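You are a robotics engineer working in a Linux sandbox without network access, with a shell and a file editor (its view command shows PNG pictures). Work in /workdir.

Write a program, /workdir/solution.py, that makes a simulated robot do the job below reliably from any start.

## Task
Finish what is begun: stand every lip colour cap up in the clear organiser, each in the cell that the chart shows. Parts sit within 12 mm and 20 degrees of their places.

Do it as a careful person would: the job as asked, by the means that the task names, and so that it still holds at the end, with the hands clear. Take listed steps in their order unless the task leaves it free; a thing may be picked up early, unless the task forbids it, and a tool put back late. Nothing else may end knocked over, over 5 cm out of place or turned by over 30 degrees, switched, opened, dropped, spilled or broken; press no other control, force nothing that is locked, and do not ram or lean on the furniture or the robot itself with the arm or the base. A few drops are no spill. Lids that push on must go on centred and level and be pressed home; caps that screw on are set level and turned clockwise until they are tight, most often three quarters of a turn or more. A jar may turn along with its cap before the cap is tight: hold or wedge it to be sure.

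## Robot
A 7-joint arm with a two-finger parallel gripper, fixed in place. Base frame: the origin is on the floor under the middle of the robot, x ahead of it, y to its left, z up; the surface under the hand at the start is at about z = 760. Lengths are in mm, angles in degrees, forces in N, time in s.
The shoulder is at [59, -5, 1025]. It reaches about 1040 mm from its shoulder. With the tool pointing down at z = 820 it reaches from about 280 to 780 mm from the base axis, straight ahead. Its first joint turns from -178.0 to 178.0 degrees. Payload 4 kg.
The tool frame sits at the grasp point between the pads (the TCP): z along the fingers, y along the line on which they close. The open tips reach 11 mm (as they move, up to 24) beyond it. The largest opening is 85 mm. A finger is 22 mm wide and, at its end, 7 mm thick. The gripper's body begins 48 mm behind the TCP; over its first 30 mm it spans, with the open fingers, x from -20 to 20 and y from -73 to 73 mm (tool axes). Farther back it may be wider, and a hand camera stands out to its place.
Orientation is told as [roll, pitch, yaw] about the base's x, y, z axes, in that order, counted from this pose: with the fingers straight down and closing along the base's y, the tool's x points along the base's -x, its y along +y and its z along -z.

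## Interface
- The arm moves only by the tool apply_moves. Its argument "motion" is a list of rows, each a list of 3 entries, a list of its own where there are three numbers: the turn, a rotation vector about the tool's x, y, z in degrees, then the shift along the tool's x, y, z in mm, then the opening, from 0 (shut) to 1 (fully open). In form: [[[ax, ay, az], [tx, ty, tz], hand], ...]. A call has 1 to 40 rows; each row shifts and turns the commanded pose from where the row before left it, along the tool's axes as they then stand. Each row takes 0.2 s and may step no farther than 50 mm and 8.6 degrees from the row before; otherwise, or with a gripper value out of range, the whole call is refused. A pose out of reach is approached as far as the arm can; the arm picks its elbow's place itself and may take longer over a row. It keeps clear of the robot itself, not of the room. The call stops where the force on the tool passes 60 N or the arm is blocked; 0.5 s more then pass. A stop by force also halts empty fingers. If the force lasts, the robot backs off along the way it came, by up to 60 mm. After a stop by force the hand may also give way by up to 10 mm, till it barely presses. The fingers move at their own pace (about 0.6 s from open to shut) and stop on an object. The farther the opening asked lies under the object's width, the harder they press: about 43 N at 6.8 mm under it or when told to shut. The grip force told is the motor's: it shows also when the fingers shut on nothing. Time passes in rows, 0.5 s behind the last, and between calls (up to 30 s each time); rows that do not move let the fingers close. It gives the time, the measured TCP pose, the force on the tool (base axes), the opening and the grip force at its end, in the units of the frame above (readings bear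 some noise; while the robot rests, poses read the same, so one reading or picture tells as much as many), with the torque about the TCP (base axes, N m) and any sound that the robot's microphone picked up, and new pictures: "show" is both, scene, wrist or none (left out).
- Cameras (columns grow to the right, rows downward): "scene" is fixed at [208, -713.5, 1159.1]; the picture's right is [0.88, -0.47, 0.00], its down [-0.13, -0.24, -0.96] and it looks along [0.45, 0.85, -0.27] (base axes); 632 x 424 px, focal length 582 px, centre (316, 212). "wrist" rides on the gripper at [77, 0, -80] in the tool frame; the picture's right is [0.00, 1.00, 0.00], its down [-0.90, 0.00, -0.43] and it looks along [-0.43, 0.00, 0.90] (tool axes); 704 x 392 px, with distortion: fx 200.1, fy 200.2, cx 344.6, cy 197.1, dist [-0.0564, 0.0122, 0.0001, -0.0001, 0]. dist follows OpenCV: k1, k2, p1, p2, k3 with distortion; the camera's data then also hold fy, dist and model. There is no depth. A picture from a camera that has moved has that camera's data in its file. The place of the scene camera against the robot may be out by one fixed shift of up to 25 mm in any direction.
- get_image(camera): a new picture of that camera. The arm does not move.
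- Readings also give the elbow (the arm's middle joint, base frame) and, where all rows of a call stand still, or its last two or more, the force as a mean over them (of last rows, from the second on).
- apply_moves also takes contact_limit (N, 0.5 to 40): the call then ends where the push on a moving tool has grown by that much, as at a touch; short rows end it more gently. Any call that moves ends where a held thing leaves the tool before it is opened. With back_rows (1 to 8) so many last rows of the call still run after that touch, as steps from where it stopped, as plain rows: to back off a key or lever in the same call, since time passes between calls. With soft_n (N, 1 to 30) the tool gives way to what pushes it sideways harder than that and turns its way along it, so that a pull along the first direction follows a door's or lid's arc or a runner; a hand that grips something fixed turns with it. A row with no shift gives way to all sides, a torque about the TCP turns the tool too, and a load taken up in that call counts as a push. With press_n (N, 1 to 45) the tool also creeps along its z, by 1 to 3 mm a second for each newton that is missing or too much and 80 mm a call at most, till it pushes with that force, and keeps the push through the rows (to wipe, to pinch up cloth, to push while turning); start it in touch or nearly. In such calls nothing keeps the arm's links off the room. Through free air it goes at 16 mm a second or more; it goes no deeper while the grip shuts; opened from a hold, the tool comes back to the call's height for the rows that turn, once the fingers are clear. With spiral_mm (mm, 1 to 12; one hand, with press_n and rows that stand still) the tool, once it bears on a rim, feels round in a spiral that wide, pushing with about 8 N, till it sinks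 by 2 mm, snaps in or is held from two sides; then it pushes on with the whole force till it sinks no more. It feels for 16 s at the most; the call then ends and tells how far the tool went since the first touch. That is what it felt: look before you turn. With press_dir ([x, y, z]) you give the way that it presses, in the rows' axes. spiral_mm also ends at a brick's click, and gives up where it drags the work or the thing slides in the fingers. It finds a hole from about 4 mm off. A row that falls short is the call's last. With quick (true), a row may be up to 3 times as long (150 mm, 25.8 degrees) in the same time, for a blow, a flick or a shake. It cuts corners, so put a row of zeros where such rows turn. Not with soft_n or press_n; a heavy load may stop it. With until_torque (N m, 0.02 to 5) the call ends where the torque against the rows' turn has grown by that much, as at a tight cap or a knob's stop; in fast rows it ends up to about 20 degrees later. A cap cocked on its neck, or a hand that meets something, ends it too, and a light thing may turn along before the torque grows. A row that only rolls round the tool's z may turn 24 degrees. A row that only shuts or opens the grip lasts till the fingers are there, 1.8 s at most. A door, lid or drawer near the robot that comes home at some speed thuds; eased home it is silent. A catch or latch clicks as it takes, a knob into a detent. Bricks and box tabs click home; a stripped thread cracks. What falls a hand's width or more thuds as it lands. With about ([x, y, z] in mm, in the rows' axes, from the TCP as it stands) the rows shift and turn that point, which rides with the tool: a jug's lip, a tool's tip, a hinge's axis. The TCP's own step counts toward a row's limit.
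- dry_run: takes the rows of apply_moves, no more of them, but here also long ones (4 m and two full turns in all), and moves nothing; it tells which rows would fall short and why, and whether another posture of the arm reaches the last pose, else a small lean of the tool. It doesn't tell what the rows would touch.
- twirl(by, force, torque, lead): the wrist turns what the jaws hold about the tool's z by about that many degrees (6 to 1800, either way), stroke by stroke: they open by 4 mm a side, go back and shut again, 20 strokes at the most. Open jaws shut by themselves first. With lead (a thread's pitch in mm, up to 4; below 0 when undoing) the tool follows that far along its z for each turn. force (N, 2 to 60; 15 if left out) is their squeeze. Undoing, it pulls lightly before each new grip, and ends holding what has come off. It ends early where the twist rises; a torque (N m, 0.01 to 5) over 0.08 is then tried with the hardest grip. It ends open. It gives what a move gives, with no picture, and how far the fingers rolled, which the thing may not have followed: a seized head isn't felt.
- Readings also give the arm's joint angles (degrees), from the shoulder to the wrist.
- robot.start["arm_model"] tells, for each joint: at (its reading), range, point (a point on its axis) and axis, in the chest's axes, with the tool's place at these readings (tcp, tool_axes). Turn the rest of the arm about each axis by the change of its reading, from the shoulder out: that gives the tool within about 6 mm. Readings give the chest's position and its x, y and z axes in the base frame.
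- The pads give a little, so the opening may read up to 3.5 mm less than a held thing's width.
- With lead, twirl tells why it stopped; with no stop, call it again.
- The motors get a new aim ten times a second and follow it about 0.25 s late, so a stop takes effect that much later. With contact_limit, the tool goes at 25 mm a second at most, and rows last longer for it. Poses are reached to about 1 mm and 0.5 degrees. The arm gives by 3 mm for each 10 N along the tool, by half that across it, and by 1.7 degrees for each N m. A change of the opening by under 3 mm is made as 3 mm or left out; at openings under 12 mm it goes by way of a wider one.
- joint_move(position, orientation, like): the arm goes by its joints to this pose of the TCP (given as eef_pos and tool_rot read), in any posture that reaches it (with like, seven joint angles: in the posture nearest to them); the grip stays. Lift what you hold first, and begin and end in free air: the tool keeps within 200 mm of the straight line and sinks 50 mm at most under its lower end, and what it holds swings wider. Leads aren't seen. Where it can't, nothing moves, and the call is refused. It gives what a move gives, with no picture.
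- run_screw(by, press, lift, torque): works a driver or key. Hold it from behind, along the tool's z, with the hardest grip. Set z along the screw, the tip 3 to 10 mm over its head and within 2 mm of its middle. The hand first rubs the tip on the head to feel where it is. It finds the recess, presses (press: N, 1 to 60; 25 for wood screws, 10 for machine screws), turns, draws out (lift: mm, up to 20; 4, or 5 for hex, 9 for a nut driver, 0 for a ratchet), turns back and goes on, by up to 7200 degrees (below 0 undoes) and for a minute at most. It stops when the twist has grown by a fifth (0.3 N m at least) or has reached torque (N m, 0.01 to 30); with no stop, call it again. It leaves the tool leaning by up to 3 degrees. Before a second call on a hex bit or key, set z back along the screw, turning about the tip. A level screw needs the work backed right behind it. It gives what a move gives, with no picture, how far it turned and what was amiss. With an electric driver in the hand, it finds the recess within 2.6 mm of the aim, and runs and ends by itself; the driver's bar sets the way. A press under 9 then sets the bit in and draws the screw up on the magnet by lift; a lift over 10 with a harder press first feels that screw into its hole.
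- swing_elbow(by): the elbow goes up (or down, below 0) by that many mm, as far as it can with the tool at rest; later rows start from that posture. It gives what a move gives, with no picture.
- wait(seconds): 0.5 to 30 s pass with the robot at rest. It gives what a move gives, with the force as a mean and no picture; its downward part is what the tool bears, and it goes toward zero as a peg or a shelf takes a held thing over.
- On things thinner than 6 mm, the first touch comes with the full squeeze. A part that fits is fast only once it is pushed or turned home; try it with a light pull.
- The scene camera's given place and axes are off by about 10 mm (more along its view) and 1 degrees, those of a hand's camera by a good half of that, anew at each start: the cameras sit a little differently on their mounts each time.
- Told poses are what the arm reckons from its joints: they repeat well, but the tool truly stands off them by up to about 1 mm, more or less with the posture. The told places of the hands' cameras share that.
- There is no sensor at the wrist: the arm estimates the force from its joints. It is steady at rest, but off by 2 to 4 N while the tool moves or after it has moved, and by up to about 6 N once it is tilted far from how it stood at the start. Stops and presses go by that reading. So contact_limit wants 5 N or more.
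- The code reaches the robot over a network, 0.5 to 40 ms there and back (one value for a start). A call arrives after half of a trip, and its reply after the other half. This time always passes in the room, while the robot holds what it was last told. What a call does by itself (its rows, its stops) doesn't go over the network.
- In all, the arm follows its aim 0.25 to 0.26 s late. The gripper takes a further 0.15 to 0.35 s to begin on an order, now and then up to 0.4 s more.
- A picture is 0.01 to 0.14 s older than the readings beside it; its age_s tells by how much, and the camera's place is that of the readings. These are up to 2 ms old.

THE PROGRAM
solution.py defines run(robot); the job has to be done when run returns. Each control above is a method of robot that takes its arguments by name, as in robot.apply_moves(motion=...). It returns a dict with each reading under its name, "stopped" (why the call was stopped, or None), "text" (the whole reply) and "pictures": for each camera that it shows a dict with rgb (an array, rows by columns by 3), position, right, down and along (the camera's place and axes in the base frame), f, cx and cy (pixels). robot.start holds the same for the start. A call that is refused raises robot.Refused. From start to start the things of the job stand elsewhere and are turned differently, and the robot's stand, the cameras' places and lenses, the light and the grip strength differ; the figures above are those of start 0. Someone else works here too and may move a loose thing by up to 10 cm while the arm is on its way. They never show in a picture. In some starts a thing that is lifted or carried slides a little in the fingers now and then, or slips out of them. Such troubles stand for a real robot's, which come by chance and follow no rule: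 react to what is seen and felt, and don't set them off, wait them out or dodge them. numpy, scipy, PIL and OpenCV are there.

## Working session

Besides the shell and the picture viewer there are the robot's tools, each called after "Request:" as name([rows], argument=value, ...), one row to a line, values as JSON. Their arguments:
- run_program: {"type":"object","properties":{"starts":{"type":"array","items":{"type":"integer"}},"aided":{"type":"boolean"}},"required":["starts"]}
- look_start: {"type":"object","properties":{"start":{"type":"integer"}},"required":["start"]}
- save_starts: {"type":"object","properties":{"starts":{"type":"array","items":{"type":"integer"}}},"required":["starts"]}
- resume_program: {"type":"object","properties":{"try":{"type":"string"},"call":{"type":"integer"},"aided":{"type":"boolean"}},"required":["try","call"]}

Start 0 reads:
clock: 0.0
eef_pos: [476.5, -263.3, 1069.7]
tool_rot: [0.0, 0.0, 0.0]
wrist_force: [0.0, 0.0, 0.0]
ft_torque: [0.0, 0.0, 0.0]
grip_width: 85.1
gripper_force: 0.0
joint angles: [-11.5, 27.1, 35.8, 70.6, -15.5, 86.9, -134.9]
elbow: [249.8, -45.1, 1397.9]
chest position: [-0.1, 0.0, 1024.7]
chest axes: [[1.0, -0.0002, 0.0], [0.0002, 1.0, 0.0], [0.0, 0.0, 1.0]]
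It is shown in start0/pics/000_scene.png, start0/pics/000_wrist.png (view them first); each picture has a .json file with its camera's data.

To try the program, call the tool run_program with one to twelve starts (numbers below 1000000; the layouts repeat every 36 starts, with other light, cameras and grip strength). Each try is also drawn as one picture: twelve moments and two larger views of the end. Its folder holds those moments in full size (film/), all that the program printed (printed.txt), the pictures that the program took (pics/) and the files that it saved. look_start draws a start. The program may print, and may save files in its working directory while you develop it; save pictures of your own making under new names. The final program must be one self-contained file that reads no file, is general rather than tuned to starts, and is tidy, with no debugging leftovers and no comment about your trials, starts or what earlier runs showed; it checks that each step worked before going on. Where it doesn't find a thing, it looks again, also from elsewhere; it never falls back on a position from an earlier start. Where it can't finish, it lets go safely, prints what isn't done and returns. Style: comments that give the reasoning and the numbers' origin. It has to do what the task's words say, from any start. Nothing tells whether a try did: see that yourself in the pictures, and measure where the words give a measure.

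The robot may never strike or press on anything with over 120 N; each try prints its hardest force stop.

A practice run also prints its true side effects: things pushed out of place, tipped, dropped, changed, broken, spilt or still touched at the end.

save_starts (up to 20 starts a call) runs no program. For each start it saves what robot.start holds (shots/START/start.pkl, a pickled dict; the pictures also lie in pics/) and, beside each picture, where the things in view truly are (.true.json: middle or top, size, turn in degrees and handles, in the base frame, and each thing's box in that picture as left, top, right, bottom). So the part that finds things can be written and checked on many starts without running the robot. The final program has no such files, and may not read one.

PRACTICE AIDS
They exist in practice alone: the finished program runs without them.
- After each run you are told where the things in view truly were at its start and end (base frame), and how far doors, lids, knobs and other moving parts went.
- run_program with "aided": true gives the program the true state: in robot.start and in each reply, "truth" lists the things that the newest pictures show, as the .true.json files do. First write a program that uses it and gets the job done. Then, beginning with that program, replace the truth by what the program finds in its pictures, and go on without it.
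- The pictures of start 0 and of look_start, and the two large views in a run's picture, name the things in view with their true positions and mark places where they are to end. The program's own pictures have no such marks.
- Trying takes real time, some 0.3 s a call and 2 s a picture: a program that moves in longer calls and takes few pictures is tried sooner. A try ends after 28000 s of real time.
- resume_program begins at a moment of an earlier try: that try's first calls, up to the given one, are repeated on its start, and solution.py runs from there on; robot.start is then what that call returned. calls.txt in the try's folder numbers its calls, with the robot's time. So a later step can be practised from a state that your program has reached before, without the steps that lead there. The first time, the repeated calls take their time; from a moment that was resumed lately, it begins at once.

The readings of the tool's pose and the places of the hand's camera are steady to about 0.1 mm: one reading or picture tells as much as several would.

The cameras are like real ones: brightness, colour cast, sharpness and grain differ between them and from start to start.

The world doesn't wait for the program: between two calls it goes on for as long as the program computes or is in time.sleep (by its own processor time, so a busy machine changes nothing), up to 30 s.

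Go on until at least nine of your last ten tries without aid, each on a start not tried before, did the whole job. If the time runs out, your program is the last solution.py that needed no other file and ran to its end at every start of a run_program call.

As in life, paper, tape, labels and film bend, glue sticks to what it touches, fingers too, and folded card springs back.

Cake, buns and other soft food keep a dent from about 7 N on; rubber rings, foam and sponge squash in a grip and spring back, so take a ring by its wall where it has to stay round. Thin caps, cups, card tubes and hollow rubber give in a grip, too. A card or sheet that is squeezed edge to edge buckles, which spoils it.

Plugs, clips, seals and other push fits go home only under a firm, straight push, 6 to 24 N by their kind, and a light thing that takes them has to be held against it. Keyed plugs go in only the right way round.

```bash
cd /workdir; ls -laR . | head -50; cat start0/pics/*.json
```

```text
.:
total 16
drwxr-xr-x  4 agent agent 4096 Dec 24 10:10 .
drwxr-xr-x 22 root  root  4096 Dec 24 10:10 ..
drwxr-xr-x  2 agent agent 4096 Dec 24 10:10 pics
drwxr-xr-x  3 agent agent 4096 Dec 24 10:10 start0

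./pics:
total 8
drwxr-xr-x 2 agent agent 4096 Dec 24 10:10 .
drwxr-xr-x 4 agent agent 4096 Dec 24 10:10 ..

./start0:
total 12
drwxr-xr-x 3 agent agent 4096 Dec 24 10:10 .
drwxr-xr-x 4 agent agent 4096 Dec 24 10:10 ..
drwxr-xr-x 2 agent agent 4096 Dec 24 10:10 pics

./start0/pics:
total 796
drwxr-xr-x 2 agent agent   4096 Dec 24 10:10 .
drwxr-xr-x 3 agent agent   4096 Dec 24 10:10 ..
-rw-r--r-- 1 agent agent    197 Jan  1  1970 000_scene.json
-rw-r--r-- 1 agent agent 443274 Jan  1  1970 000_scene.png
-rw-r--r-- 1 agent agent    273 Jan  1  1970 000_wrist.json
-rw-r--r-- 1 agent agent 351850 Jan  1  1970 000_wrist.png
{"position": [208.0, -713.5, 1159.1], "right": [0.8815, -0.4723, 0.0], "down": [-0.1274, -0.2379, -0.9629], "along": [0.4548, 0.8488, -0.2698], "f": 582.5, "cx": 316.0, "cy": 212.0, "age_s": 0.022}{"position": [399.0, -263.5, 1150.2], "right": [-0.001, 1.0, -0.0009], "down": [0.9034, 0.0013, 0.4289], "along": [0.4289, -0.0004, -0.9034], "f": 200.1, "cx": 344.6, "cy": 197.1, "fy": 200.2, "dist": [-0.0564, 0.0122, 0.0001, -0.0001, 0], "model": "radial", "age_s": 0.04}
```

View /workdir/start0/pics/000_scene.png

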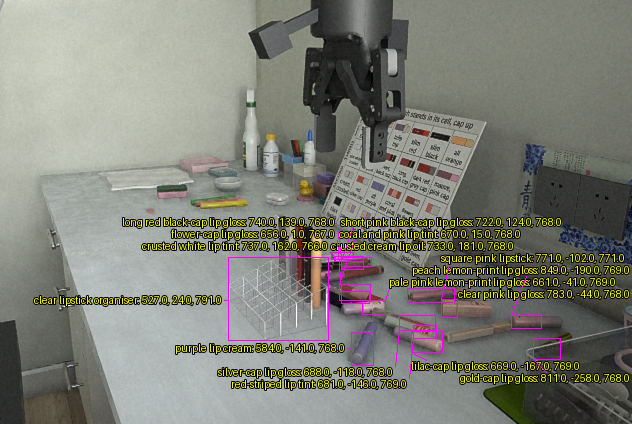

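View /workdir/start0/pics/000_wrist.png

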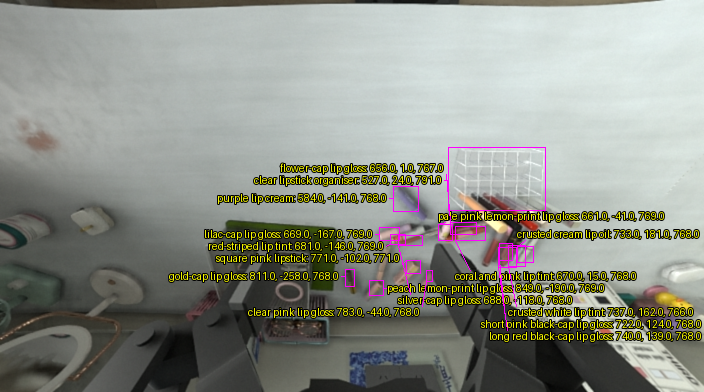

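Request:
save_starts(starts=[0,1,2,3,4,5,6,7,8,9,10,11,12,13,14,15,16,17])

```text
shots/0: start.pkl, pics/000_scene.true.json, pics/000_wrist.true.json
shots/1: start.pkl, pics/000_scene.true.json, pics/000_wrist.true.json
shots/2: start.pkl, pics/000_scene.true.json, pics/000_wrist.true.json
shots/3: start.pkl, pics/000_scene.true.json, pics/000_wrist.true.json
shots/4: start.pkl, pics/000_scene.true.json, pics/000_wrist.true.json
shots/5: start.pkl, pics/000_scene.true.json, pics/000_wrist.true.json
shots/6: start.pkl, pics/000_scene.true.json, pics/000_wrist.true.json
shots/7: start.pkl, pics/000_scene.true.json, pics/000_wrist.true.json
shots/8: start.pkl, pics/000_scene.true.json, pics/000_wrist.true.json
shots/9: start.pkl, pics/000_scene.true.json, pics/000_wrist.true.json
shots/10: start.pkl, pics/000_scene.true.json, pics/000_wrist.true.json
shots/11: start.pkl, pics/000_scene.true.json, pics/000_wrist.true.json
shots/12: start.pkl, pics/000_scene.true.json, pics/000_wrist.true.json
shots/13: start.pkl, pics/000_scene.true.json, pics/000_wrist.true.json
shots/14: start.pkl, pics/000_scene.true.json, pics/000_wrist.true.json
shots/15: start.pkl, pics/000_scene.true.json, pics/000_wrist.true.json
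shots/16: start.pkl, pics/000_scene.true.json, pics/000_wrist.true.json
shots/17: start.pkl, pics/000_scene.true.json, pics/000_wrist.true.json
```

Request:
save_starts(starts=[18,19,20,21,22,23,24,25,26,27,28,29,30,31,32,33,34,35])

```text
shots/18: start.pkl, pics/000_scene.true.json, pics/000_wrist.true.json
shots/19: start.pkl, pics/000_scene.true.json, pics/000_wrist.true.json
shots/20: start.pkl, pics/000_scene.true.json, pics/000_wrist.true.json
shots/21: start.pkl, pics/000_scene.true.json, pics/000_wrist.true.json
shots/22: start.pkl, pics/000_scene.true.json, pics/000_wrist.true.json
shots/23: start.pkl, pics/000_scene.true.json, pics/000_wrist.true.json
shots/24: start.pkl, pics/000_scene.true.json, pics/000_wrist.true.json
shots/25: start.pkl, pics/000_scene.true.json, pics/000_wrist.true.json
shots/26: start.pkl, pics/000_scene.true.json, pics/000_wrist.true.json
shots/27: start.pkl, pics/000_scene.true.json, pics/000_wrist.true.json
shots/28: start.pkl, pics/000_scene.true.json, pics/000_wrist.true.json
shots/29: start.pkl, pics/000_scene.true.json, pics/000_wrist.true.json
shots/30: start.pkl, pics/000_scene.true.json, pics/000_wrist.true.json
shots/31: start.pkl, pics/000_scene.true.json, pics/000_wrist.true.json
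shots/32: start.pkl, pics/000_scene.true.json, pics/000_wrist.true.json
shots/33: start.pkl, pics/000_scene.true.json, pics/000_wrist.true.json
shots/34: start.pkl, pics/000_scene.true.json, pics/000_wrist.true.json
shots/35: start.pkl, pics/000_scene.true.json, pics/000_wrist.true.json
```

```bash
cd /workdir; ls shots/0 shots/0/pics; cat shots/0/pics/000_scene.true.json; echo; cat shots/0/pics/000_wrist.true.json; nproc; free -g; python3 -c "
import pickle,cv2,numpy,scipy,sys
print(sys.version,cv2.__version__,numpy.__version__,scipy.__version__)
d=pickle.load(open('shots/0/start.pkl','rb'))
for k,v in d.items():
    if k!='pictures': print(k,v)
print({k:{a:(b.shape if a=='rgb' else b) for a,b in v.items()} for k,v in d['pictures'].items()})
"; pip list 2>/dev/null
```

```text
shots/0:
pics
start.pkl

shots/0/pics:
000_scene.json
000_scene.png
000_scene.true.json
000_wrist.json
000_wrist.png
000_wrist.true.json
{"time_s": 0.0, "things": [{"name": "clear lipstick organiser", "centre": [527.0, 24.0, 791.0], "size": [152.0, 102.0, 63.0], "yaw": -90.0, "tilt": 0, "foot_top_z": [760.0, 823.0], "box": [228, 257, 328, 340]}, {"name": "pale pink lemon-print lip gloss", "centre": [661.0, -41.0, 769.0], "size": [18.0, 18.0, 45.0], "yaw": 76.0, "tilt": 90, "foot_top_z": [760.0, 778.0], "box": [362, 300, 385, 314]}, {"name": "lilac-cap lip gloss", "centre": [669.0, -167.0, 769.0], "size": [18.0, 18.0, 51.0], "yaw": 22.0, "tilt": 90, "foot_top_z": [760.0, 778.0], "box": [411, 331, 442, 352]}, {"name": "peach lemon-print lip gloss", "centre": [849.0, -190.0, 769.0], "size": [18.0, 18.0, 49.0], "yaw": -119.0, "tilt": 90, "foot_top_z": [757.0, 781.0], "box": [511, 315, 541, 328]}, {"name": "square pink lipstick", "centre": [771.0, -102.0, 771.0], "size": [20.0, 21.0, 27.0], "yaw": -122.0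, "tilt": 90, "foot_top_z": [760.0, 781.0], "box": [441, 299, 457, 317]}, {"name": "gold-cap lip gloss", "centre": [811.0, -258.0, 768.0], "size": [17.0, 16.0, 52.0], "yaw": -80.0, "tilt": 90, "foot_top_z": [760.0, 776.0], "box": [533, 338, 560, 359]}, {"name": "crusted cream lip oil", "centre": [733.0, 181.0, 768.0], "size": [16.0, 16.0, 51.0], "yaw": 81.0, "tilt": 90, "foot_top_z": [760.0, 776.0], "box": [331, 252, 353, 259]}, {"name": "silver-cap lip gloss", "centre": [688.0, -118.0, 768.0], "size": [15.0, 15.0, 64.0], "yaw": 24.0, "tilt": 90, "foot_top_z": [760.0, 775.0], "box": [399, 315, 435, 330]}, {"name": "purple lip cream", "centre": [584.0, -141.0, 768.0], "size": [17.0, 17.0, 74.0], "yaw": -45.0, "tilt": 90, "foot_top_z": [757.0, 780.0], "box": [351, 332, 373, 365]}, {"name": "coral and pink lip tint", "centre": [670.0, 15.0, 768.0], "size": [16.0, 16.0, 71.0], "yaw": -161.0, "tilt": 90, "foot_top_z": [760.0, 776.0], "box": [339, 284, 370, 300]}, {"name": "flower-cap lip gloss", "centre": [656.0, 1.0, 767.0], "size": [14.0, 13.0, 65.0], "yaw": 15.0, "tilt": 90, "foot_top_z": [760.0, 773.0], "box": [341, 291, 369, 303]}, {"name": "red-striped lip tint", "centre": [681.0, -146.0, 769.0], "size": [18.0, 18.0, 37.0], "yaw": 24.0, "tilt": 90, "foot_top_z": [760.0, 778.0], "box": [413, 325, 436, 338]}, {"name": "crusted white lip tint", "centre": [737.0, 162.0, 766.0], "size": [13.0, 12.0, 67.0], "yaw": 82.0, "tilt": 90, "foot_top_z": [760.0, 772.0], "box": [334, 256, 363, 261]}, {"name": "clear pink lip gloss", "centre": [783.0, -44.0, 768.0], "size": [16.0, 16.0, 88.0], "yaw": -103.0, "tilt": 90, "foot_top_z": [760.0, 776.0], "box": [407, 288, 454, 302]}, {"name": "short pink black-cap lip gloss", "centre": [722.0, 124.0, 768.0], "size": [16.0, 16.0, 54.0], "yaw":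 83.0, "tilt": 90, "foot_top_z": [760.0, 776.0], "box": [341, 261, 363, 269]}, {"name": "long red black-cap lip gloss", "centre": [740.0, 139.0, 768.0], "size": [16.0, 16.0, 68.0], "yaw": 83.0, "tilt": 90, "foot_top_z": [760.0, 776.0], "box": [341, 257, 371, 266]}]}
{"time_s": 0.0, "things": [{"name": "clear lipstick organiser", "centre": [527.0, 24.0, 791.0], "size": [152.0, 102.0, 63.0], "yaw": -90.0, "tilt": 0, "foot_top_z": [760.0, 823.0], "box": [448, 147, 545, 210]}, {"name": "pale pink lemon-print lip gloss", "centre": [661.0, -41.0, 769.0], "size": [18.0, 18.0, 45.0], "yaw": 76.0, "tilt": 90, "foot_top_z": [760.0, 778.0], "box": [438, 224, 452, 240]}, {"name": "lilac-cap lip gloss", "centre": [669.0, -167.0, 769.0], "size": [18.0, 18.0, 51.0], "yaw": 22.0, "tilt": 90, "foot_top_z": [760.0, 778.0], "box": [379, 227, 399, 240]}, {"name": "peach lemon-print lip gloss", "centre": [849.0, -190.0, 769.0], "size": [18.0, 18.0, 49.0], "yaw": -119.0, "tilt": 90, "foot_top_z": [757.0, 781.0], "box": [369, 280, 383, 295]}, {"name": "square pink lipstick", "centre": [771.0, -102.0, 771.0], "size": [20.0, 21.0, 27.0], "yaw": -122.0, "tilt": 90, "foot_top_z": [760.0, 781.0], "box": [406, 260, 420, 273]}, {"name": "gold-cap lip gloss", "centre": [811.0, -258.0, 768.0], "size": [17.0, 16.0, 52.0], "yaw": -80.0, "tilt": 90, "foot_top_z": [760.0, 776.0], "box": [345, 269, 354, 286]}, {"name": "crusted cream lip oil", "centre": [733.0, 181.0, 768.0], "size": [16.0, 16.0, 51.0], "yaw": 81.0, "tilt": 90, "foot_top_z": [760.0, 776.0], "box": [517, 246, 533, 262]}, {"name": "silver-cap lip gloss", "centre": [688.0, -118.0, 768.0], "size": [15.0, 15.0, 64.0], "yaw": 24.0, "tilt": 90, "foot_top_z": [760.0, 775.0], "box": [398, 235, 422, 245]}, {"name": "purple lip cream", "centre": [584.0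, -141.0, 768.0], "size": [17.0, 17.0, 74.0], "yaw": -45.0, "tilt": 90, "foot_top_z": [757.0, 780.0], "box": [393, 186, 418, 211]}, {"name": "coral and pink lip tint", "centre": [670.0, 15.0, 768.0], "size": [16.0, 16.0, 71.0], "yaw": -161.0, "tilt": 90, "foot_top_z": [760.0, 776.0], "box": [455, 226, 485, 240]}, {"name": "flower-cap lip gloss", "centre": [656.0, 1.0, 767.0], "size": [14.0, 13.0, 65.0], "yaw": 15.0, "tilt": 90, "foot_top_z": [760.0, 773.0], "box": [450, 222, 476, 234]}, {"name": "red-striped lip tint", "centre": [681.0, -146.0, 769.0], "size": [18.0, 18.0, 37.0], "yaw": 24.0, "tilt": 90, "foot_top_z": [760.0, 778.0], "box": [390, 234, 405, 244]}, {"name": "crusted white lip tint", "centre": [737.0, 162.0, 766.0], "size": [13.0, 12.0, 67.0], "yaw": 82.0, "tilt": 90, "foot_top_z": [760.0, 772.0], "box": [508, 245, 525, 266]}, {"name": "clear pink lip gloss", "centre": [783.0, -44.0, 768.0], "size": [16.0, 16.0, 88.0], "yaw": -103.0, "tilt": 90, "foot_top_z": [760.0, 776.0], "box": [426, 270, 432, 281]}, {"name": "short pink black-cap lip gloss", "centre": [722.0, 124.0, 768.0], "size": [16.0, 16.0, 54.0], "yaw": 83.0, "tilt": 90, "foot_top_z": [760.0, 776.0], "box": [499, 243, 512, 260]}, {"name": "long red black-cap lip gloss", "centre": [740.0, 139.0, 768.0], "size": [16.0, 16.0, 68.0], "yaw": 83.0, "tilt": 90, "foot_top_z": [760.0, 776.0], "box": [498, 247, 516, 267]}]}2
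               total        used        free      shared  buff/cache   available
Mem:               3           0           3           0           0           3
Swap:              0           0           0
3.13.15 (main, Aug  5 2026, 12:25:43) [GCC 15.3.0] 4.12.0 2.3.5 1.16.1
stopped None
text clock: 0.0
eef_pos: [476.5, -263.3, 1069.7]
tool_rot: [0.0, 0.0, 0.0]
wrist_force: [0.0, 0.0, 0.0]
ft_torque: [0.0, 0.0, 0.0]
grip_width: 85.1
gripper_force: 0.0
joint angles: [-11.5, 27.1, 35.8, 70.6, -15.5, 86.9, -134.9]
elbow: [249.8, -45.1, 1397.9]
chest position: [-0.1, 0.0, 1024.7]
chest axes: [[1.0, -0.0002, 0.0], [0.0002, 1.0, 0.0], [0.0, 0.0, 1.0]]
clock 0.0
eef_pos [476.5, -263.3, 1069.7]
tool_rot [0.0, 0.0, 0.0]
wrist_force [0.0, 0.0, 0.0]
ft_torque [0.0, 0.0, 0.0]
grip_width 85.1
gripper_force 0.0
joint angles [-11.5, 27.1, 35.8, 70.6, -15.5, 86.9, -134.9]
elbow [249.8, -45.1, 1397.9]
chest position [-0.1, 0.0, 1024.7]
chest axes [[1.0, -0.0002, 0.0], [0.0002, 1.0, 0.0], [0.0, 0.0, 1.0]]
arm_model {'at': [-11.52, 27.12, 35.78, 70.61, -15.48, 86.89, -134.95], 'range': [[-175.0, 175.0], [-126.0, 126.0], [-175.0, 175.0], [2.0, 145.0], [-175.0, 175.0], [-117.0, 117.0], [-175.0, 175.0]], 'point': [[60.0, 0.0, -128.4], [58.9, -5.3, 0.0], [151.6, -30.7, 187.2], [249.9, -45.4, 372.8], [401.3, -188.3, 360.0], [476.1, -263.0, 354.3], [476.3, -263.0, 186.9]], 'axis': [[0.0, 0.0, 1.0], [0.1996, 0.9799, 0.0], [-0.4467, 0.091, -0.89], [0.6719, 0.691, -0.2666], [-0.7056, 0.7066, 0.0533], [0.7076, 0.7066, -0.0001], [-0.0006, 0.0007, 1.0]], 'slides': [False, False, False, False, False, False, False], 'tcp': [476.4, -263.1, 44.8], 'tool_axes': [[-1.0, -0.0002, -0.0006], [-0.0002, 1.0, -0.0007], [0.0006, -0.0007, -1.0]]}
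{'scene': {'position': array([ 208. , -713.5, 1159.1]), 'right': array([ 0.8815, -0.4723,  0.    ]), 'down': array([-0.1274, -0.2379, -0.9629]), 'along': array([ 0.4548,  0.8488, -0.2698]), 'f': 582.5, 'cx': 316.0, 'cy': 212.0, 'age_s': 0.022, 'rgb': (424, 632, 3)}, 'wrist': {'position': array([ 399. , -263.5, 1150.2]), 'right': array([-1.e-03,  1.e+00, -9.e-04]), 'down': array([0.9034, 0.0013, 0.4289]), 'along': array([ 4.289e-01, -4.000e-04, -9.034e-01]), 'f': 200.1, 'cx': 344.6, 'cy': 197.1, 'fy': 200.2, 'dist': array([-0.0564,  0.0122,  0.0001, -0.0001,  0.    ]), 'model': 'radial', 'age_s': 0.04, 'rgb': (392, 704, 3)}}
```

```bash
cd /workdir; cat > tab.py <<'E'
import json,sys
for s in map(int,sys.argv[1:]):
    th={}
    for c in('scene','wrist'):
        for t in json.load(open(f'shots/{s}/pics/000_{c}.true.json'))['things']: th[t['name']]=t
    print('--- start',s,len(th))
    for n,t in sorted(th.items()):
        print(f"{n:36s}",t['centre'],t['size'],t['yaw'],t['tilt'],t['foot_top_z'],{k:v for k,v in t.items() if k not in('name','centre','size','yaw','tilt','foot_top_z','box')} or '')
E
python3 tab.py 0 1 2 3 4 5
python3 -c "
from PIL import Image
for s in range(4):
  a=Image.open(f'shots/{s}/pics/000_scene.png');a.resize((1580,1060),Image.LANCZOS).save(f'/tmp/s{s}.png')
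  a=Image.open(f'shots/{s}/pics/000_wrist.png');a.resize((1760,980),Image.LANCZOS).save(f'/tmp/w{s}.png')
"
```

```text
--- start 0 16
clear lipstick organiser             [527.0, 24.0, 791.0] [152.0, 102.0, 63.0] -90.0 0 [760.0, 823.0] 
clear pink lip gloss                 [783.0, -44.0, 768.0] [16.0, 16.0, 88.0] -103.0 90 [760.0, 776.0] 
coral and pink lip tint              [670.0, 15.0, 768.0] [16.0, 16.0, 71.0] -161.0 90 [760.0, 776.0] 
crusted cream lip oil                [733.0, 181.0, 768.0] [16.0, 16.0, 51.0] 81.0 90 [760.0, 776.0] 
crusted white lip tint               [737.0, 162.0, 766.0] [13.0, 12.0, 67.0] 82.0 90 [760.0, 772.0] 
flower-cap lip gloss                 [656.0, 1.0, 767.0] [14.0, 13.0, 65.0] 15.0 90 [760.0, 773.0] 
gold-cap lip gloss                   [811.0, -258.0, 768.0] [17.0, 16.0, 52.0] -80.0 90 [760.0, 776.0] 
lilac-cap lip gloss                  [669.0, -167.0, 769.0] [18.0, 18.0, 51.0] 22.0 90 [760.0, 778.0] 
long red black-cap lip gloss         [740.0, 139.0, 768.0] [16.0, 16.0, 68.0] 83.0 90 [760.0, 776.0] 
pale pink lemon-print lip gloss      [661.0, -41.0, 769.0] [18.0, 18.0, 45.0] 76.0 90 [760.0, 778.0] 
peach lemon-print lip gloss          [849.0, -190.0, 769.0] [18.0, 18.0, 49.0] -119.0 90 [757.0, 781.0] 
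purple lip cream                     [584.0, -141.0, 768.0] [17.0, 17.0, 74.0] -45.0 90 [757.0, 780.0] 
red-striped lip tint                 [681.0, -146.0, 769.0] [18.0, 18.0, 37.0] 24.0 90 [760.0, 778.0] 
short pink black-cap lip gloss       [722.0, 124.0, 768.0] [16.0, 16.0, 54.0] 83.0 90 [760.0, 776.0] 
silver-cap lip gloss                 [688.0, -118.0, 768.0] [15.0, 15.0, 64.0] 24.0 90 [760.0, 775.0] 
square pink lipstick                 [771.0, -102.0, 771.0] [20.0, 21.0, 27.0] -122.0 90 [760.0, 781.0] 
--- start 1 16
black lipstick                       [580.0, 79.0, 770.0] [20.0, 20.0, 27.0] -179.0 90 [757.0, 783.0] 
clear lipstick organiser             [747.0, 14.0, 791.0] [152.0, 102.0, 63.0] -91.0 0 [760.0, 823.0] 
clear pink lip gloss                 [759.0, -94.0, 768.0] [16.0, 16.0, 88.0] -96.0 90 [760.0, 776.0] 
coral and pink lip tint              [670.0, 65.0, 768.0] [16.0, 16.0, 71.0] -161.0 90 [760.0, 776.0] 
crusted cream lip oil                [733.0, 231.0, 768.0] [16.0, 16.0, 51.0] 81.0 90 [760.0, 776.0] 
crusted white lip tint               [737.0, 212.0, 766.0] [13.0, 12.0, 67.0] 82.0 90 [760.0, 772.0] 
flower-cap lip gloss                 [656.0, 51.0, 767.0] [14.0, 13.0, 65.0] 15.0 90 [760.0, 773.0] 
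gold-cap lip gloss                   [776.0, -197.0, 768.0] [17.0, 16.0, 52.0] -79.0 90 [760.0, 776.0] 
lilac-cap lip gloss                  [669.0, -117.0, 769.0] [18.0, 18.0, 51.0] 22.0 90 [760.0, 778.0] 
pale pink lemon-print lip gloss      [661.0, 9.0, 769.0] [18.0, 18.0, 45.0] 76.0 90 [760.0, 778.0] 
peach lemon-print lip gloss          [748.0, -141.0, 769.0] [18.0, 18.0, 49.0] -97.0 90 [757.0, 781.0] 
purple lip cream                     [611.0, -125.0, 768.0] [17.0, 17.0, 74.0] -26.0 90 [757.0, 780.0] 
red-striped lip tint                 [681.0, -96.0, 769.0] [18.0, 18.0, 37.0] 24.0 90 [760.0, 778.0] 
short pink black-cap lip gloss       [722.0, 174.0, 768.0] [16.0, 16.0, 54.0] 83.0 90 [760.0, 776.0] 
silver-cap lip gloss                 [688.0, -68.0, 768.0] [15.0, 15.0, 64.0] 24.0 90 [760.0, 775.0] 
square pink lipstick                 [721.0, -157.0, 771.0] [20.0, 21.0, 27.0] -98.0 90 [760.0, 781.0] 
--- start 2 16
black lipstick                       [513.0, 134.0, 770.0] [20.0, 20.0, 27.0] -154.0 90 [757.0, 783.0] 
clear lipstick organiser             [723.0, 60.0, 791.0] [152.0, 102.0, 63.0] -91.0 0 [760.0, 823.0] 
clear pink lip gloss                 [709.0, -44.0, 768.0] [16.0, 16.0, 88.0] -96.0 90 [760.0, 776.0] 
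coral and pink lip tint              [620.0, 115.0, 768.0] [16.0, 16.0, 71.0] -161.0 90 [760.0, 776.0] 
crusted cream lip oil                [683.0, 281.0, 768.0] [16.0, 16.0, 51.0] 81.0 90 [760.0, 776.0] 
crusted white lip tint               [687.0, 262.0, 766.0] [13.0, 12.0, 67.0] 82.0 90 [760.0, 772.0] 
flower-cap lip gloss                 [606.0, 101.0, 767.0] [14.0, 13.0, 65.0] 15.0 90 [760.0, 773.0] 
gold-cap lip gloss                   [792.0, -123.0, 768.0] [17.0, 16.0, 52.0] -83.0 90 [760.0, 776.0] 
lilac-cap lip gloss                  [619.0, -67.0, 769.0] [18.0, 18.0, 51.0] 22.0 90 [760.0, 778.0] 
pale pink lemon-print lip gloss      [611.0, 59.0, 769.0] [18.0, 18.0, 45.0] 76.0 90 [760.0, 778.0] 
peach lemon-print lip gloss          [699.0, -91.0, 769.0] [18.0, 18.0, 49.0] -97.0 90 [757.0, 781.0] 
purple lip cream                     [554.0, -33.0, 768.0] [17.0, 17.0, 74.0] 6.0 90 [757.0, 780.0] 
red-striped lip tint                 [631.0, -46.0, 769.0] [18.0, 18.0, 37.0] 24.0 90 [760.0, 778.0] 
short pink black-cap lip gloss       [672.0, 224.0, 768.0] [16.0, 16.0, 54.0] 83.0 90 [760.0, 776.0] 
silver-cap lip gloss                 [638.0, -18.0, 768.0] [15.0, 15.0, 64.0] 24.0 90 [760.0, 775.0] 
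square pink lipstick                 [625.0, -122.0, 771.0] [20.0, 21.0, 27.0] -102.0 90 [760.0, 781.0] 
--- start 3 16
black lipstick                       [512.0, -17.0, 770.0] [20.0, 20.0, 27.0] -165.0 90 [757.0, 783.0] 
clear lipstick organiser             [697.0, -36.0, 791.0] [152.0, 102.0, 63.0] -91.0 0 [760.0, 823.0] 
clear pink lip gloss                 [709.0, -144.0, 768.0] [16.0, 16.0, 88.0] -96.0 90 [760.0, 776.0] 
coral and pink lip tint              [620.0, 15.0, 768.0] [16.0, 16.0, 71.0] -161.0 90 [760.0, 776.0] 
crusted cream lip oil                [683.0, 181.0, 768.0] [16.0, 16.0, 51.0] 81.0 90 [760.0, 776.0] 
crusted white lip tint               [687.0, 162.0, 766.0] [13.0, 12.0, 67.0] 82.0 90 [760.0, 772.0] 
flower-cap lip gloss                 [606.0, 1.0, 767.0] [14.0, 13.0, 65.0] 15.0 90 [760.0, 773.0] 
gold-cap lip gloss                   [778.0, -240.0, 768.0] [17.0, 16.0, 52.0] -98.0 90 [760.0, 776.0] 
lilac-cap lip gloss                  [619.0, -167.0, 769.0] [18.0, 18.0, 51.0] 22.0 90 [760.0, 778.0] 
pale pink lemon-print lip gloss      [611.0, -41.0, 769.0] [18.0, 18.0, 45.0] 76.0 90 [760.0, 778.0] 
peach lemon-print lip gloss          [698.0, -191.0, 769.0] [18.0, 18.0, 49.0] -97.0 90 [757.0, 781.0] 
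purple lip cream                     [567.0, -179.0, 768.0] [17.0, 17.0, 74.0] -1.0 90 [757.0, 780.0] 
red-striped lip tint                 [631.0, -146.0, 769.0] [18.0, 18.0, 37.0] 24.0 90 [760.0, 778.0] 
short pink black-cap lip gloss       [672.0, 124.0, 768.0] [16.0, 16.0, 54.0] 83.0 90 [760.0, 776.0] 
silver-cap lip gloss                 [638.0, -118.0, 768.0] [15.0, 15.0, 64.0] 24.0 90 [760.0, 775.0] 
square pink lipstick                 [609.0, -240.0, 771.0] [20.0, 21.0, 27.0] -89.0 90 [760.0, 781.0] 
--- start 4 16
black lipstick                       [545.0, 66.0, 770.0] [20.0, 20.0, 27.0] -175.0 90 [757.0, 783.0] 
clear lipstick organiser             [479.0, -86.0, 791.0] [152.0, 102.0, 63.0] -93.0 0 [760.0, 823.0] 
clear pink lip gloss                 [709.0, -144.0, 768.0] [16.0, 16.0, 88.0] -96.0 90 [760.0, 776.0] 
coral and pink lip tint              [620.0, 15.0, 768.0] [16.0, 16.0, 71.0] -161.0 90 [760.0, 776.0] 
crusted cream lip oil                [683.0, 181.0, 768.0] [16.0, 16.0, 51.0] 81.0 90 [760.0, 776.0] 
crusted white lip tint               [687.0, 162.0, 766.0] [13.0, 12.0, 67.0] 82.0 90 [760.0, 772.0] 
flower-cap lip gloss                 [606.0, 2.0, 767.0] [14.0, 13.0, 65.0] 16.0 90 [760.0, 773.0] 
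gold-cap lip gloss                   [776.0, -246.0, 768.0] [17.0, 16.0, 52.0] -90.0 90 [760.0, 776.0] 
lilac-cap lip gloss                  [619.0, -167.0, 769.0] [18.0, 18.0, 51.0] 23.0 90 [760.0, 778.0] 
pale pink lemon-print lip gloss      [700.0, 7.0, 769.0] [18.0, 18.0, 45.0] 54.0 90 [760.0, 778.0] 
peach lemon-print lip gloss          [661.0, -231.0, 769.0] [18.0, 18.0, 49.0] -92.0 90 [757.0, 781.0] 
purple lip cream                     [581.0, -123.0, 768.0] [17.0, 17.0, 74.0] -13.0 90 [757.0, 780.0] 
red-striped lip tint                 [631.0, -145.0, 769.0] [18.0, 18.0, 37.0] 24.0 90 [760.0, 778.0] 
short pink black-cap lip gloss       [672.0, 125.0, 768.0] [16.0, 16.0, 54.0] 83.0 90 [760.0, 776.0] 
silver-cap lip gloss                 [696.0, -73.0, 768.0] [15.0, 15.0, 64.0] 2.0 90 [760.0, 775.0] 
square pink lipstick                 [785.0, -83.0, 771.0] [20.0, 21.0, 27.0] -114.0 90 [760.0, 781.0] 
--- start 5 16
black lipstick                       [545.0, 72.0, 770.0] [20.0, 20.0, 27.0] -173.0 90 [757.0, 783.0] 
clear lipstick organiser             [697.0, -36.0, 791.0] [152.0, 102.0, 63.0] -91.0 0 [760.0, 823.0] 
clear pink lip gloss                 [709.0, -144.0, 768.0] [16.0, 16.0, 88.0] -96.0 90 [760.0, 776.0] 
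coral and pink lip tint              [620.0, 15.0, 768.0] [16.0, 16.0, 71.0] -161.0 90 [760.0, 776.0] 
crusted cream lip oil                [683.0, 181.0, 768.0] [16.0, 16.0, 51.0] 81.0 90 [760.0, 776.0] 
crusted white lip tint               [687.0, 162.0, 766.0] [13.0, 12.0, 67.0] 82.0 90 [760.0, 772.0] 
flower-cap lip gloss                 [606.0, 1.0, 767.0] [14.0, 13.0, 65.0] 15.0 90 [760.0, 773.0] 
gold-cap lip gloss                   [729.0, -256.0, 768.0] [17.0, 16.0, 52.0] -70.0 90 [760.0, 776.0] 
lilac-cap lip gloss                  [619.0, -167.0, 769.0] [18.0, 18.0, 51.0] 22.0 90 [760.0, 778.0] 
pale pink lemon-print lip gloss      [611.0, -41.0, 769.0] [18.0, 18.0, 45.0] 76.0 90 [760.0, 778.0] 
peach lemon-print lip gloss          [698.0, -191.0, 769.0] [18.0, 18.0, 49.0] -97.0 90 [757.0, 781.0] 
purple lip cream                     [558.0, -142.0, 768.0] [17.0, 17.0, 74.0] -26.0 90 [757.0, 780.0] 
red-striped lip tint                 [631.0, -146.0, 769.0] [18.0, 18.0, 37.0] 24.0 90 [760.0, 778.0] 
short pink black-cap lip gloss       [672.0, 124.0, 768.0] [16.0, 16.0, 54.0] 83.0 90 [760.0, 776.0] 
silver-cap lip gloss                 [638.0, -118.0, 768.0] [15.0, 15.0, 64.0] 24.0 90 [760.0, 775.0] 
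square pink lipstick                 [598.0, -231.0, 771.0] [20.0, 21.0, 27.0] -98.0 90 [760.0, 781.0] 
```

View /tmp/s0.png

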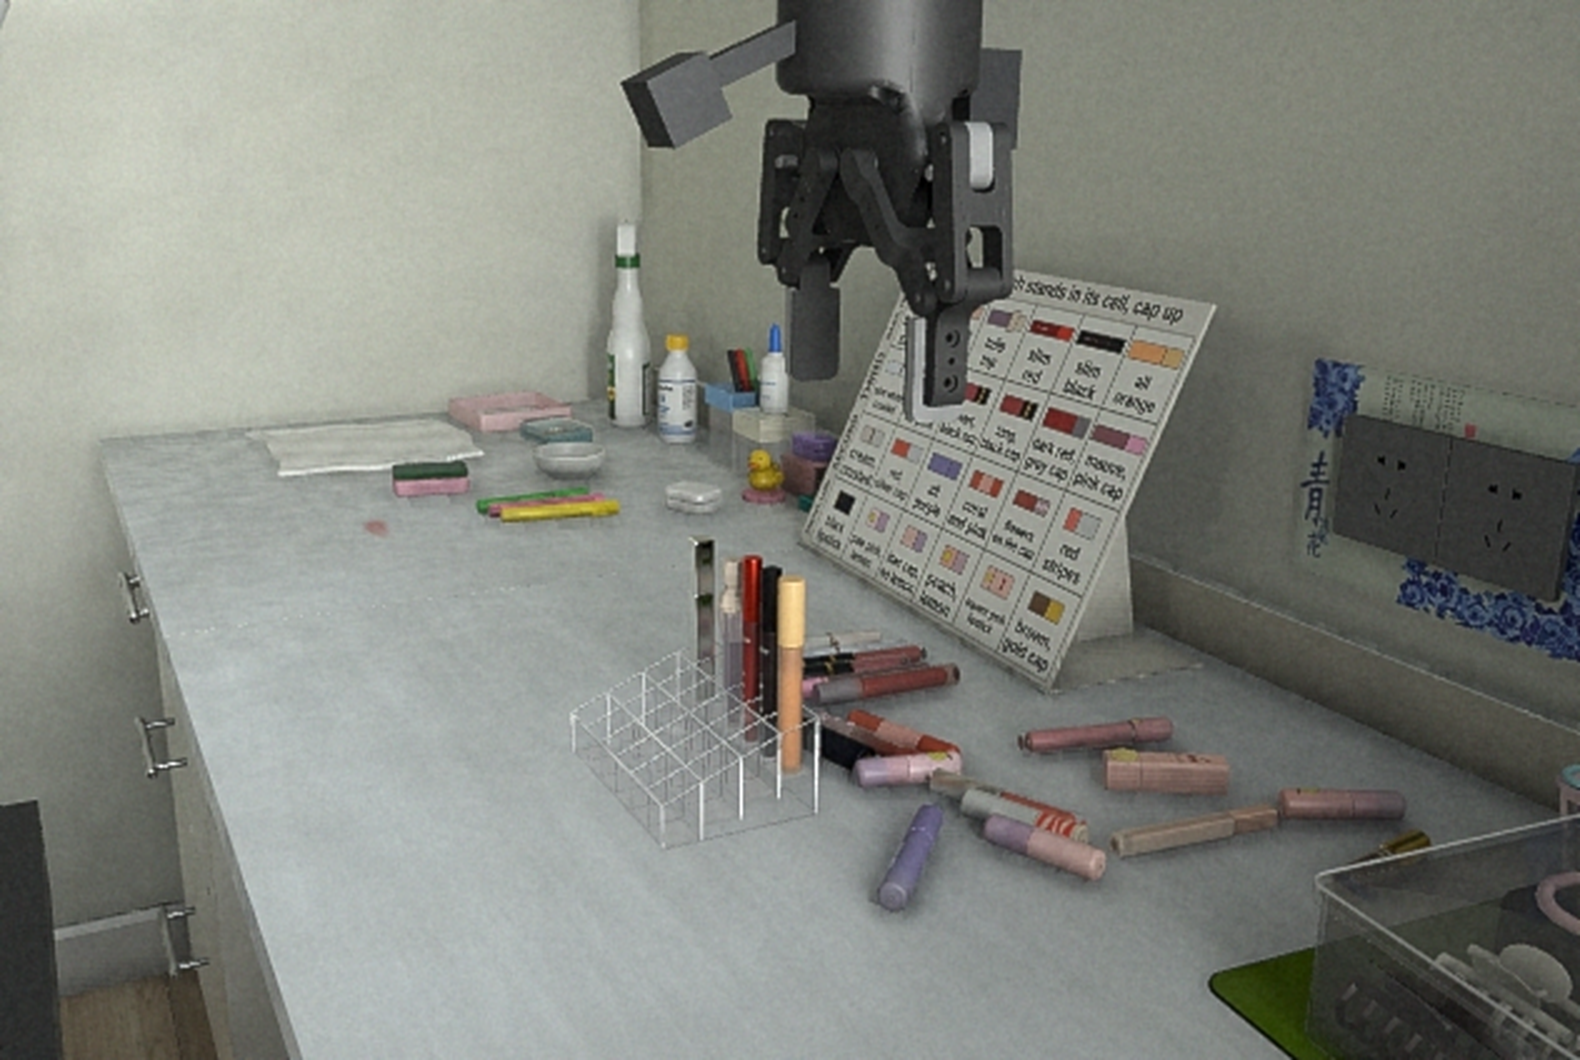

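View /tmp/s1.png

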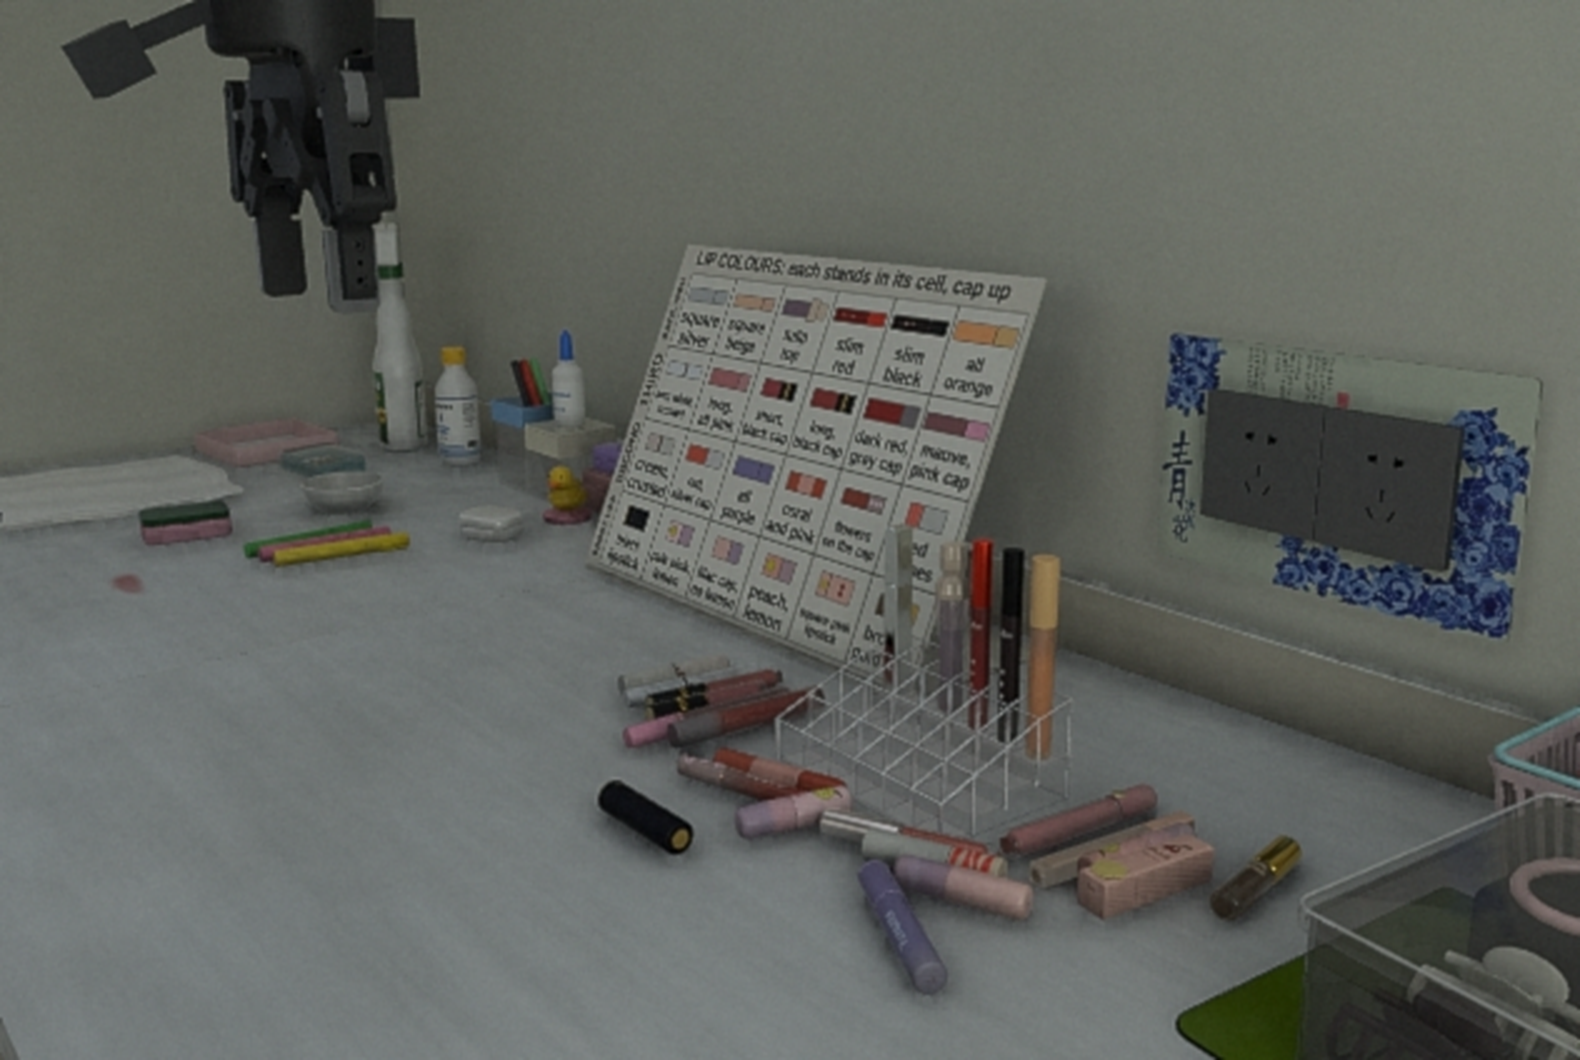

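```bash
cd /workdir; python3 -c "
from PIL import Image,ImageDraw
for k in range(4):
  M=Image.new('RGB',(632*3,424*3))
  for i in range(9):
    s=k*9+i
    a=Image.open(f'shots/{s}/pics/000_scene.png').convert('RGB');ImageDraw.Draw(a).text((5,5),str(s),fill=(255,0,0),font_size=24)
    M.paste(a,(632*(i%3),424*(i//3)))
  M.save(f'/tmp/m{k}.png')
"
python3 - <<'E'
import json,pickle
for s in range(36):
    d=pickle.load(open(f'shots/{s}/start.pkl','rb'))
    th={}
    for c in('scene','wrist'):
        for t in json.load(open(f'shots/{s}/pics/000_{c}.true.json'))['things']: th[t['name']]=t
    o=th['clear lipstick organiser']; r=th.get('red-striped lip tint')
    import numpy as np
    P=np.array([t['centre'] for n,t in th.items() if 'organ' not in n])
    print(s,len(th),o['centre'],o['yaw'],r and r['centre'],P.min(0)[:2],P.max(0)[:2],d['eef_pos'],d['tool_rot'],d['pictures']['scene']['position'],d['pictures']['wrist']['f'],d['pictures']['wrist']['rgb'].shape, d['pictures']['scene']['f'])
E
```

```text
0 16 [527.0, 24.0, 791.0] -90.0 [681.0, -146.0, 769.0] [ 584. -258.] [849. 181.] [476.5, -263.3, 1069.7] [0.0, 0.0, 0.0] [ 208.  -713.5 1159.1] 200.1 (392, 704, 3) 582.5
1 16 [747.0, 14.0, 791.0] -91.0 [681.0, -96.0, 769.0] [ 580. -197.] [776. 231.] [444.6, 117.1, 1072.7] [0.0, 0.0, 0.0] [ 194.3 -562.9 1143.6] 200.1 (392, 704, 3) 582.5
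2 16 [723.0, 60.0, 791.0] -91.0 [631.0, -46.0, 769.0] [ 513. -123.] [792. 281.] [333.7, 316.0, 1100.2] [0.0, 0.0, 0.0] [  63.3 -441.9 1198.6] 200.1 (392, 704, 3) 582.5
3 16 [697.0, -36.0, 791.0] -91.0 [631.0, -146.0, 769.0] [ 512. -240.] [778. 181.] [463.2, 293.6, 1023.1] [0.0, 0.0, 0.0] [ 215.5 -664.2 1123.6] 200.1 (392, 704, 3) 582.5
4 16 [479.0, -86.0, 791.0] -93.0 [631.0, -145.0, 769.0] [ 545. -246.] [785. 181.] [379.1, -260.8, 1084.5] [-0.1, -0.1, -0.1] [ 165.9  775.9 1189.2] 200.1 (392, 704, 3) 582.5
5 16 [697.0, -36.0, 791.0] -91.0 [631.0, -146.0, 769.0] [ 545. -256.] [729. 181.] [402.3, -234.1, 1124.0] [0.0, 0.0, 0.0] [ 459.3  882.5 1152.3] 200.1 (392, 704, 3) 582.5
6 16 [479.0, -33.0, 791.0] -92.0 [631.0, -195.0, 769.0] [ 549. -307.] [790. 131.] [437.5, -98.7, 1113.2] [0.0, 0.0, 0.0] [ 153.   693.6 1218.1] 200.1 (392, 704, 3) 582.5
7 16 [735.0, -92.0, 791.0] -90.0 [631.0, -195.0, 769.0] [ 519. -283.] [801. 132.] [484.6, -244.9, 1021.0] [0.1, 0.0, 0.1] [  46.6 1000.4 1400.3] 200.1 (392, 704, 3) 582.5
8 16 [697.0, 64.0, 791.0] -91.0 [631.0, -46.0, 769.0] [ 517. -164.] [784. 281.] [449.1, 99.2, 1035.0] [0.0, -0.1, -0.1] [ 216.5 -552.2 1211. ] 200.1 (392, 704, 3) 582.5
9 16 [697.0, -36.0, 791.0] -91.0 [631.0, -146.0, 769.0] [ 537. -260.] [709. 181.] [284.2, 246.4, 1118.5] [0.0, 0.0, 0.0] [ -27.5  682.2 1075.6] 200.1 (392, 704, 3) 582.5
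10 16 [697.0, -36.0, 791.0] -91.0 [631.0, -146.0, 769.0] [ 535. -239.] [801. 181.] [439.1, 32.6, 1067.9] [0.0, 0.0, 0.1] [-118.   958.6 1316.5] 200.1 (392, 704, 3) 582.5
11 16 [713.0, -38.0, 791.0] -92.0 [631.0, -145.0, 769.0] [ 517. -250.] [735. 181.] [459.5, -9.0, 1044.4] [0.0, 0.1, 0.0] [ -22.7  646.8 1098.3] 200.1 (392, 704, 3) 582.5
12 16 [697.0, 14.0, 791.0] -91.0 [631.0, -95.0, 769.0] [ 534. -194.] [766. 231.] [441.7, 127.2, 1113.7] [0.0, 0.0, 0.0] [  46.6  709.  1154.2] 200.1 (392, 704, 3) 582.5
13 16 [478.0, 102.0, 791.0] -94.0 [631.0, -46.0, 769.0] [ 568. -145.] [787. 281.] [457.9, -41.7, 1113.1] [0.0, 0.0, 0.0] [ 273.8  950.4 1228.5] 200.1 (392, 704, 3) 576.5
14 16 [697.0, -36.0, 791.0] -91.0 [631.0, -145.0, 769.0] [ 516. -255.] [709. 181.] [449.6, -2.1, 1107.8] [0.0, 0.0, 0.1] [ 222.7 -636.9 1273. ] 200.1 (392, 704, 3) 582.5
15 16 [697.0, 64.0, 791.0] -91.0 [631.0, -46.0, 769.0] [ 524. -162.] [803. 281.] [409.7, 137.1, 1107.5] [0.0, 0.0, 0.0] [  54.2 -418.1 1157.9] 200.1 (392, 704, 3) 582.5
16 16 [697.0, -36.0, 791.0] -91.0 [631.0, -145.0, 769.0] [ 537. -257.] [766. 181.] [363.7, 280.9, 1028.9] [0.0, 0.0, 0.0] [  -7.8 -507.3 1160.5] 200.1 (392, 704, 3) 582.5
17 16 [697.0, 64.0, 791.0] -91.0 [631.0, -46.0, 769.0] [ 523. -149.] [739. 281.] [432.2, -155.9, 1105.5] [-0.1, 0.0, -0.1] [  37.2  733.7 1146.8] 200.1 (392, 704, 3) 582.5
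18 16 [747.0, 64.0, 791.0] -91.0 [681.0, -46.0, 769.0] [ 581. -159.] [759. 281.] [356.8, 290.4, 1079.7] [0.0, 0.0, -0.1] [  21.8  781.5 1083.3] 200.1 (392, 704, 3) 582.5
19 16 [697.0, -36.0, 791.0] -91.0 [631.0, -146.0, 769.0] [ 531. -261.] [715. 181.] [404.9, 323.4, 1099.4] [-0.1, 0.1, 0.0] [  15.8 -479.9 1233.6] 200.1 (392, 704, 3) 582.5
20 16 [747.0, 14.0, 791.0] -91.0 [681.0, -96.0, 769.0] [ 576. -206.] [793. 231.] [433.1, 328.1, 1073.2] [0.0, 0.0, -0.1] [ 486.7  897.7 1231.5] 200.1 (392, 704, 3) 582.5
21 16 [708.0, -35.0, 791.0] -89.0 [631.0, -146.0, 769.0] [ 561. -256.] [715. 181.] [427.1, -170.3, 1113.7] [0.0, 0.0, 0.0] [ 148.1 -649.2 1088.5] 200.1 (392, 704, 3) 582.5
22 16 [697.0, -86.0, 791.0] -91.0 [631.0, -196.0, 769.0] [ 504. -310.] [709. 131.] [458.9, -32.6, 1068.9] [0.0, -0.1, 0.0] [ 141.9  624.  1261.7] 200.1 (392, 704, 3) 582.5
23 16 [697.0, -36.0, 791.0] -91.0 [631.0, -145.0, 769.0] [ 534. -257.] [750. 181.] [488.7, -237.6, 1017.7] [0.0, 0.0, 0.0] [  61.6  679.6 1230.5] 200.1 (392, 704, 3) 582.5
24 16 [708.0, -32.0, 791.0] -90.0 [631.0, -145.0, 769.0] [ 518. -239.] [770. 181.] [292.3, -300.3, 1097.5] [0.0, 0.0, 0.0] [  46.8 -639.2 1116.4] 200.1 (392, 704, 3) 582.5
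25 16 [697.0, 14.0, 791.0] -91.0 [631.0, -96.0, 769.0] [ 531. -187.] [802. 231.] [494.7, -5.0, 1070.8] [0.0, -0.1, -0.1] [ 215.6 -605.9 1105.1] 200.1 (392, 704, 3) 582.5
26 16 [741.0, 13.0, 791.0] -89.0 [631.0, -96.0, 769.0] [ 545. -192.] [719. 231.] [448.6, -23.7, 1042.0] [0.0, -0.1, -0.1] [ 250.6  881.8 1067.5] 200.1 (392, 704, 3) 582.5
27 16 [697.0, -36.0, 791.0] -91.0 [631.0, -146.0, 769.0] [ 510. -261.] [768. 181.] [425.5, -280.4, 1101.5] [0.1, 0.0, -0.1] [-158.7  985.1 1163.9] 200.1 (392, 704, 3) 582.5
28 16 [697.0, -86.0, 791.0] -91.0 [631.0, -196.0, 769.0] [ 503. -308.] [723. 131.] [466.4, 280.1, 1039.7] [-0.1, 0.0, -0.1] [ 255.8  767.3 1079. ] 200.1 (392, 704, 3) 582.5
29 16 [697.0, -36.0, 791.0] -91.0 [631.0, -146.0, 769.0] [ 519. -258.] [739. 181.] [449.8, 97.4, 1102.4] [0.0, -0.1, 0.0] [ 191.6  750.8 1188.4] 200.1 (392, 704, 3) 582.5
30 16 [747.0, 14.0, 791.0] -91.0 [681.0, -96.0, 769.0] [ 565. -193.] [838. 231.] [263.7, 267.9, 1116.7] [0.0, 0.0, 0.1] [ 173.9 -599.3 1242.1] 200.1 (392, 704, 3) 582.5
31 16 [729.0, -38.0, 791.0] -92.0 [631.0, -146.0, 769.0] [ 542. -259.] [797. 181.] [459.0, 28.7, 1090.4] [0.0, 0.0, 0.0] [ 100.   719.9 1107.9] 200.1 (392, 704, 3) 582.5
32 16 [697.0, 64.0, 791.0] -91.0 [631.0, -46.0, 769.0] [ 527. -154.] [732. 281.] [514.9, 74.8, 1043.0] [0.0, 0.0, 0.0] [ 291.8 -557.5 1254. ] 200.1 (392, 704, 3) 582.5
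33 16 [697.0, 14.0, 791.0] -91.0 [631.0, -96.0, 769.0] [ 531. -207.] [709. 228.] [454.2, -72.2, 1100.0] [0.1, 0.0, -0.1] [ 106.3 -533.3 1171.4] 200.1 (392, 704, 3) 582.5
34 16 [757.0, -90.0, 791.0] -91.0 [631.0, -196.0, 769.0] [ 531. -301.] [732. 131.] [453.8, 75.8, 1113.5] [0.0, -0.1, 0.0] [-201.3  830.2 1235.4] 200.1 (392, 704, 3) 582.5
35 16 [697.0, -36.0, 791.0] -91.0 [631.0, -146.0, 769.0] [ 530. -251.] [795. 181.] [436.9, 142.0, 1080.1] [-0.1, 0.0, 0.1] [ 199.9 -613.  1258.5] 200.1 (392, 704, 3) 582.5
```

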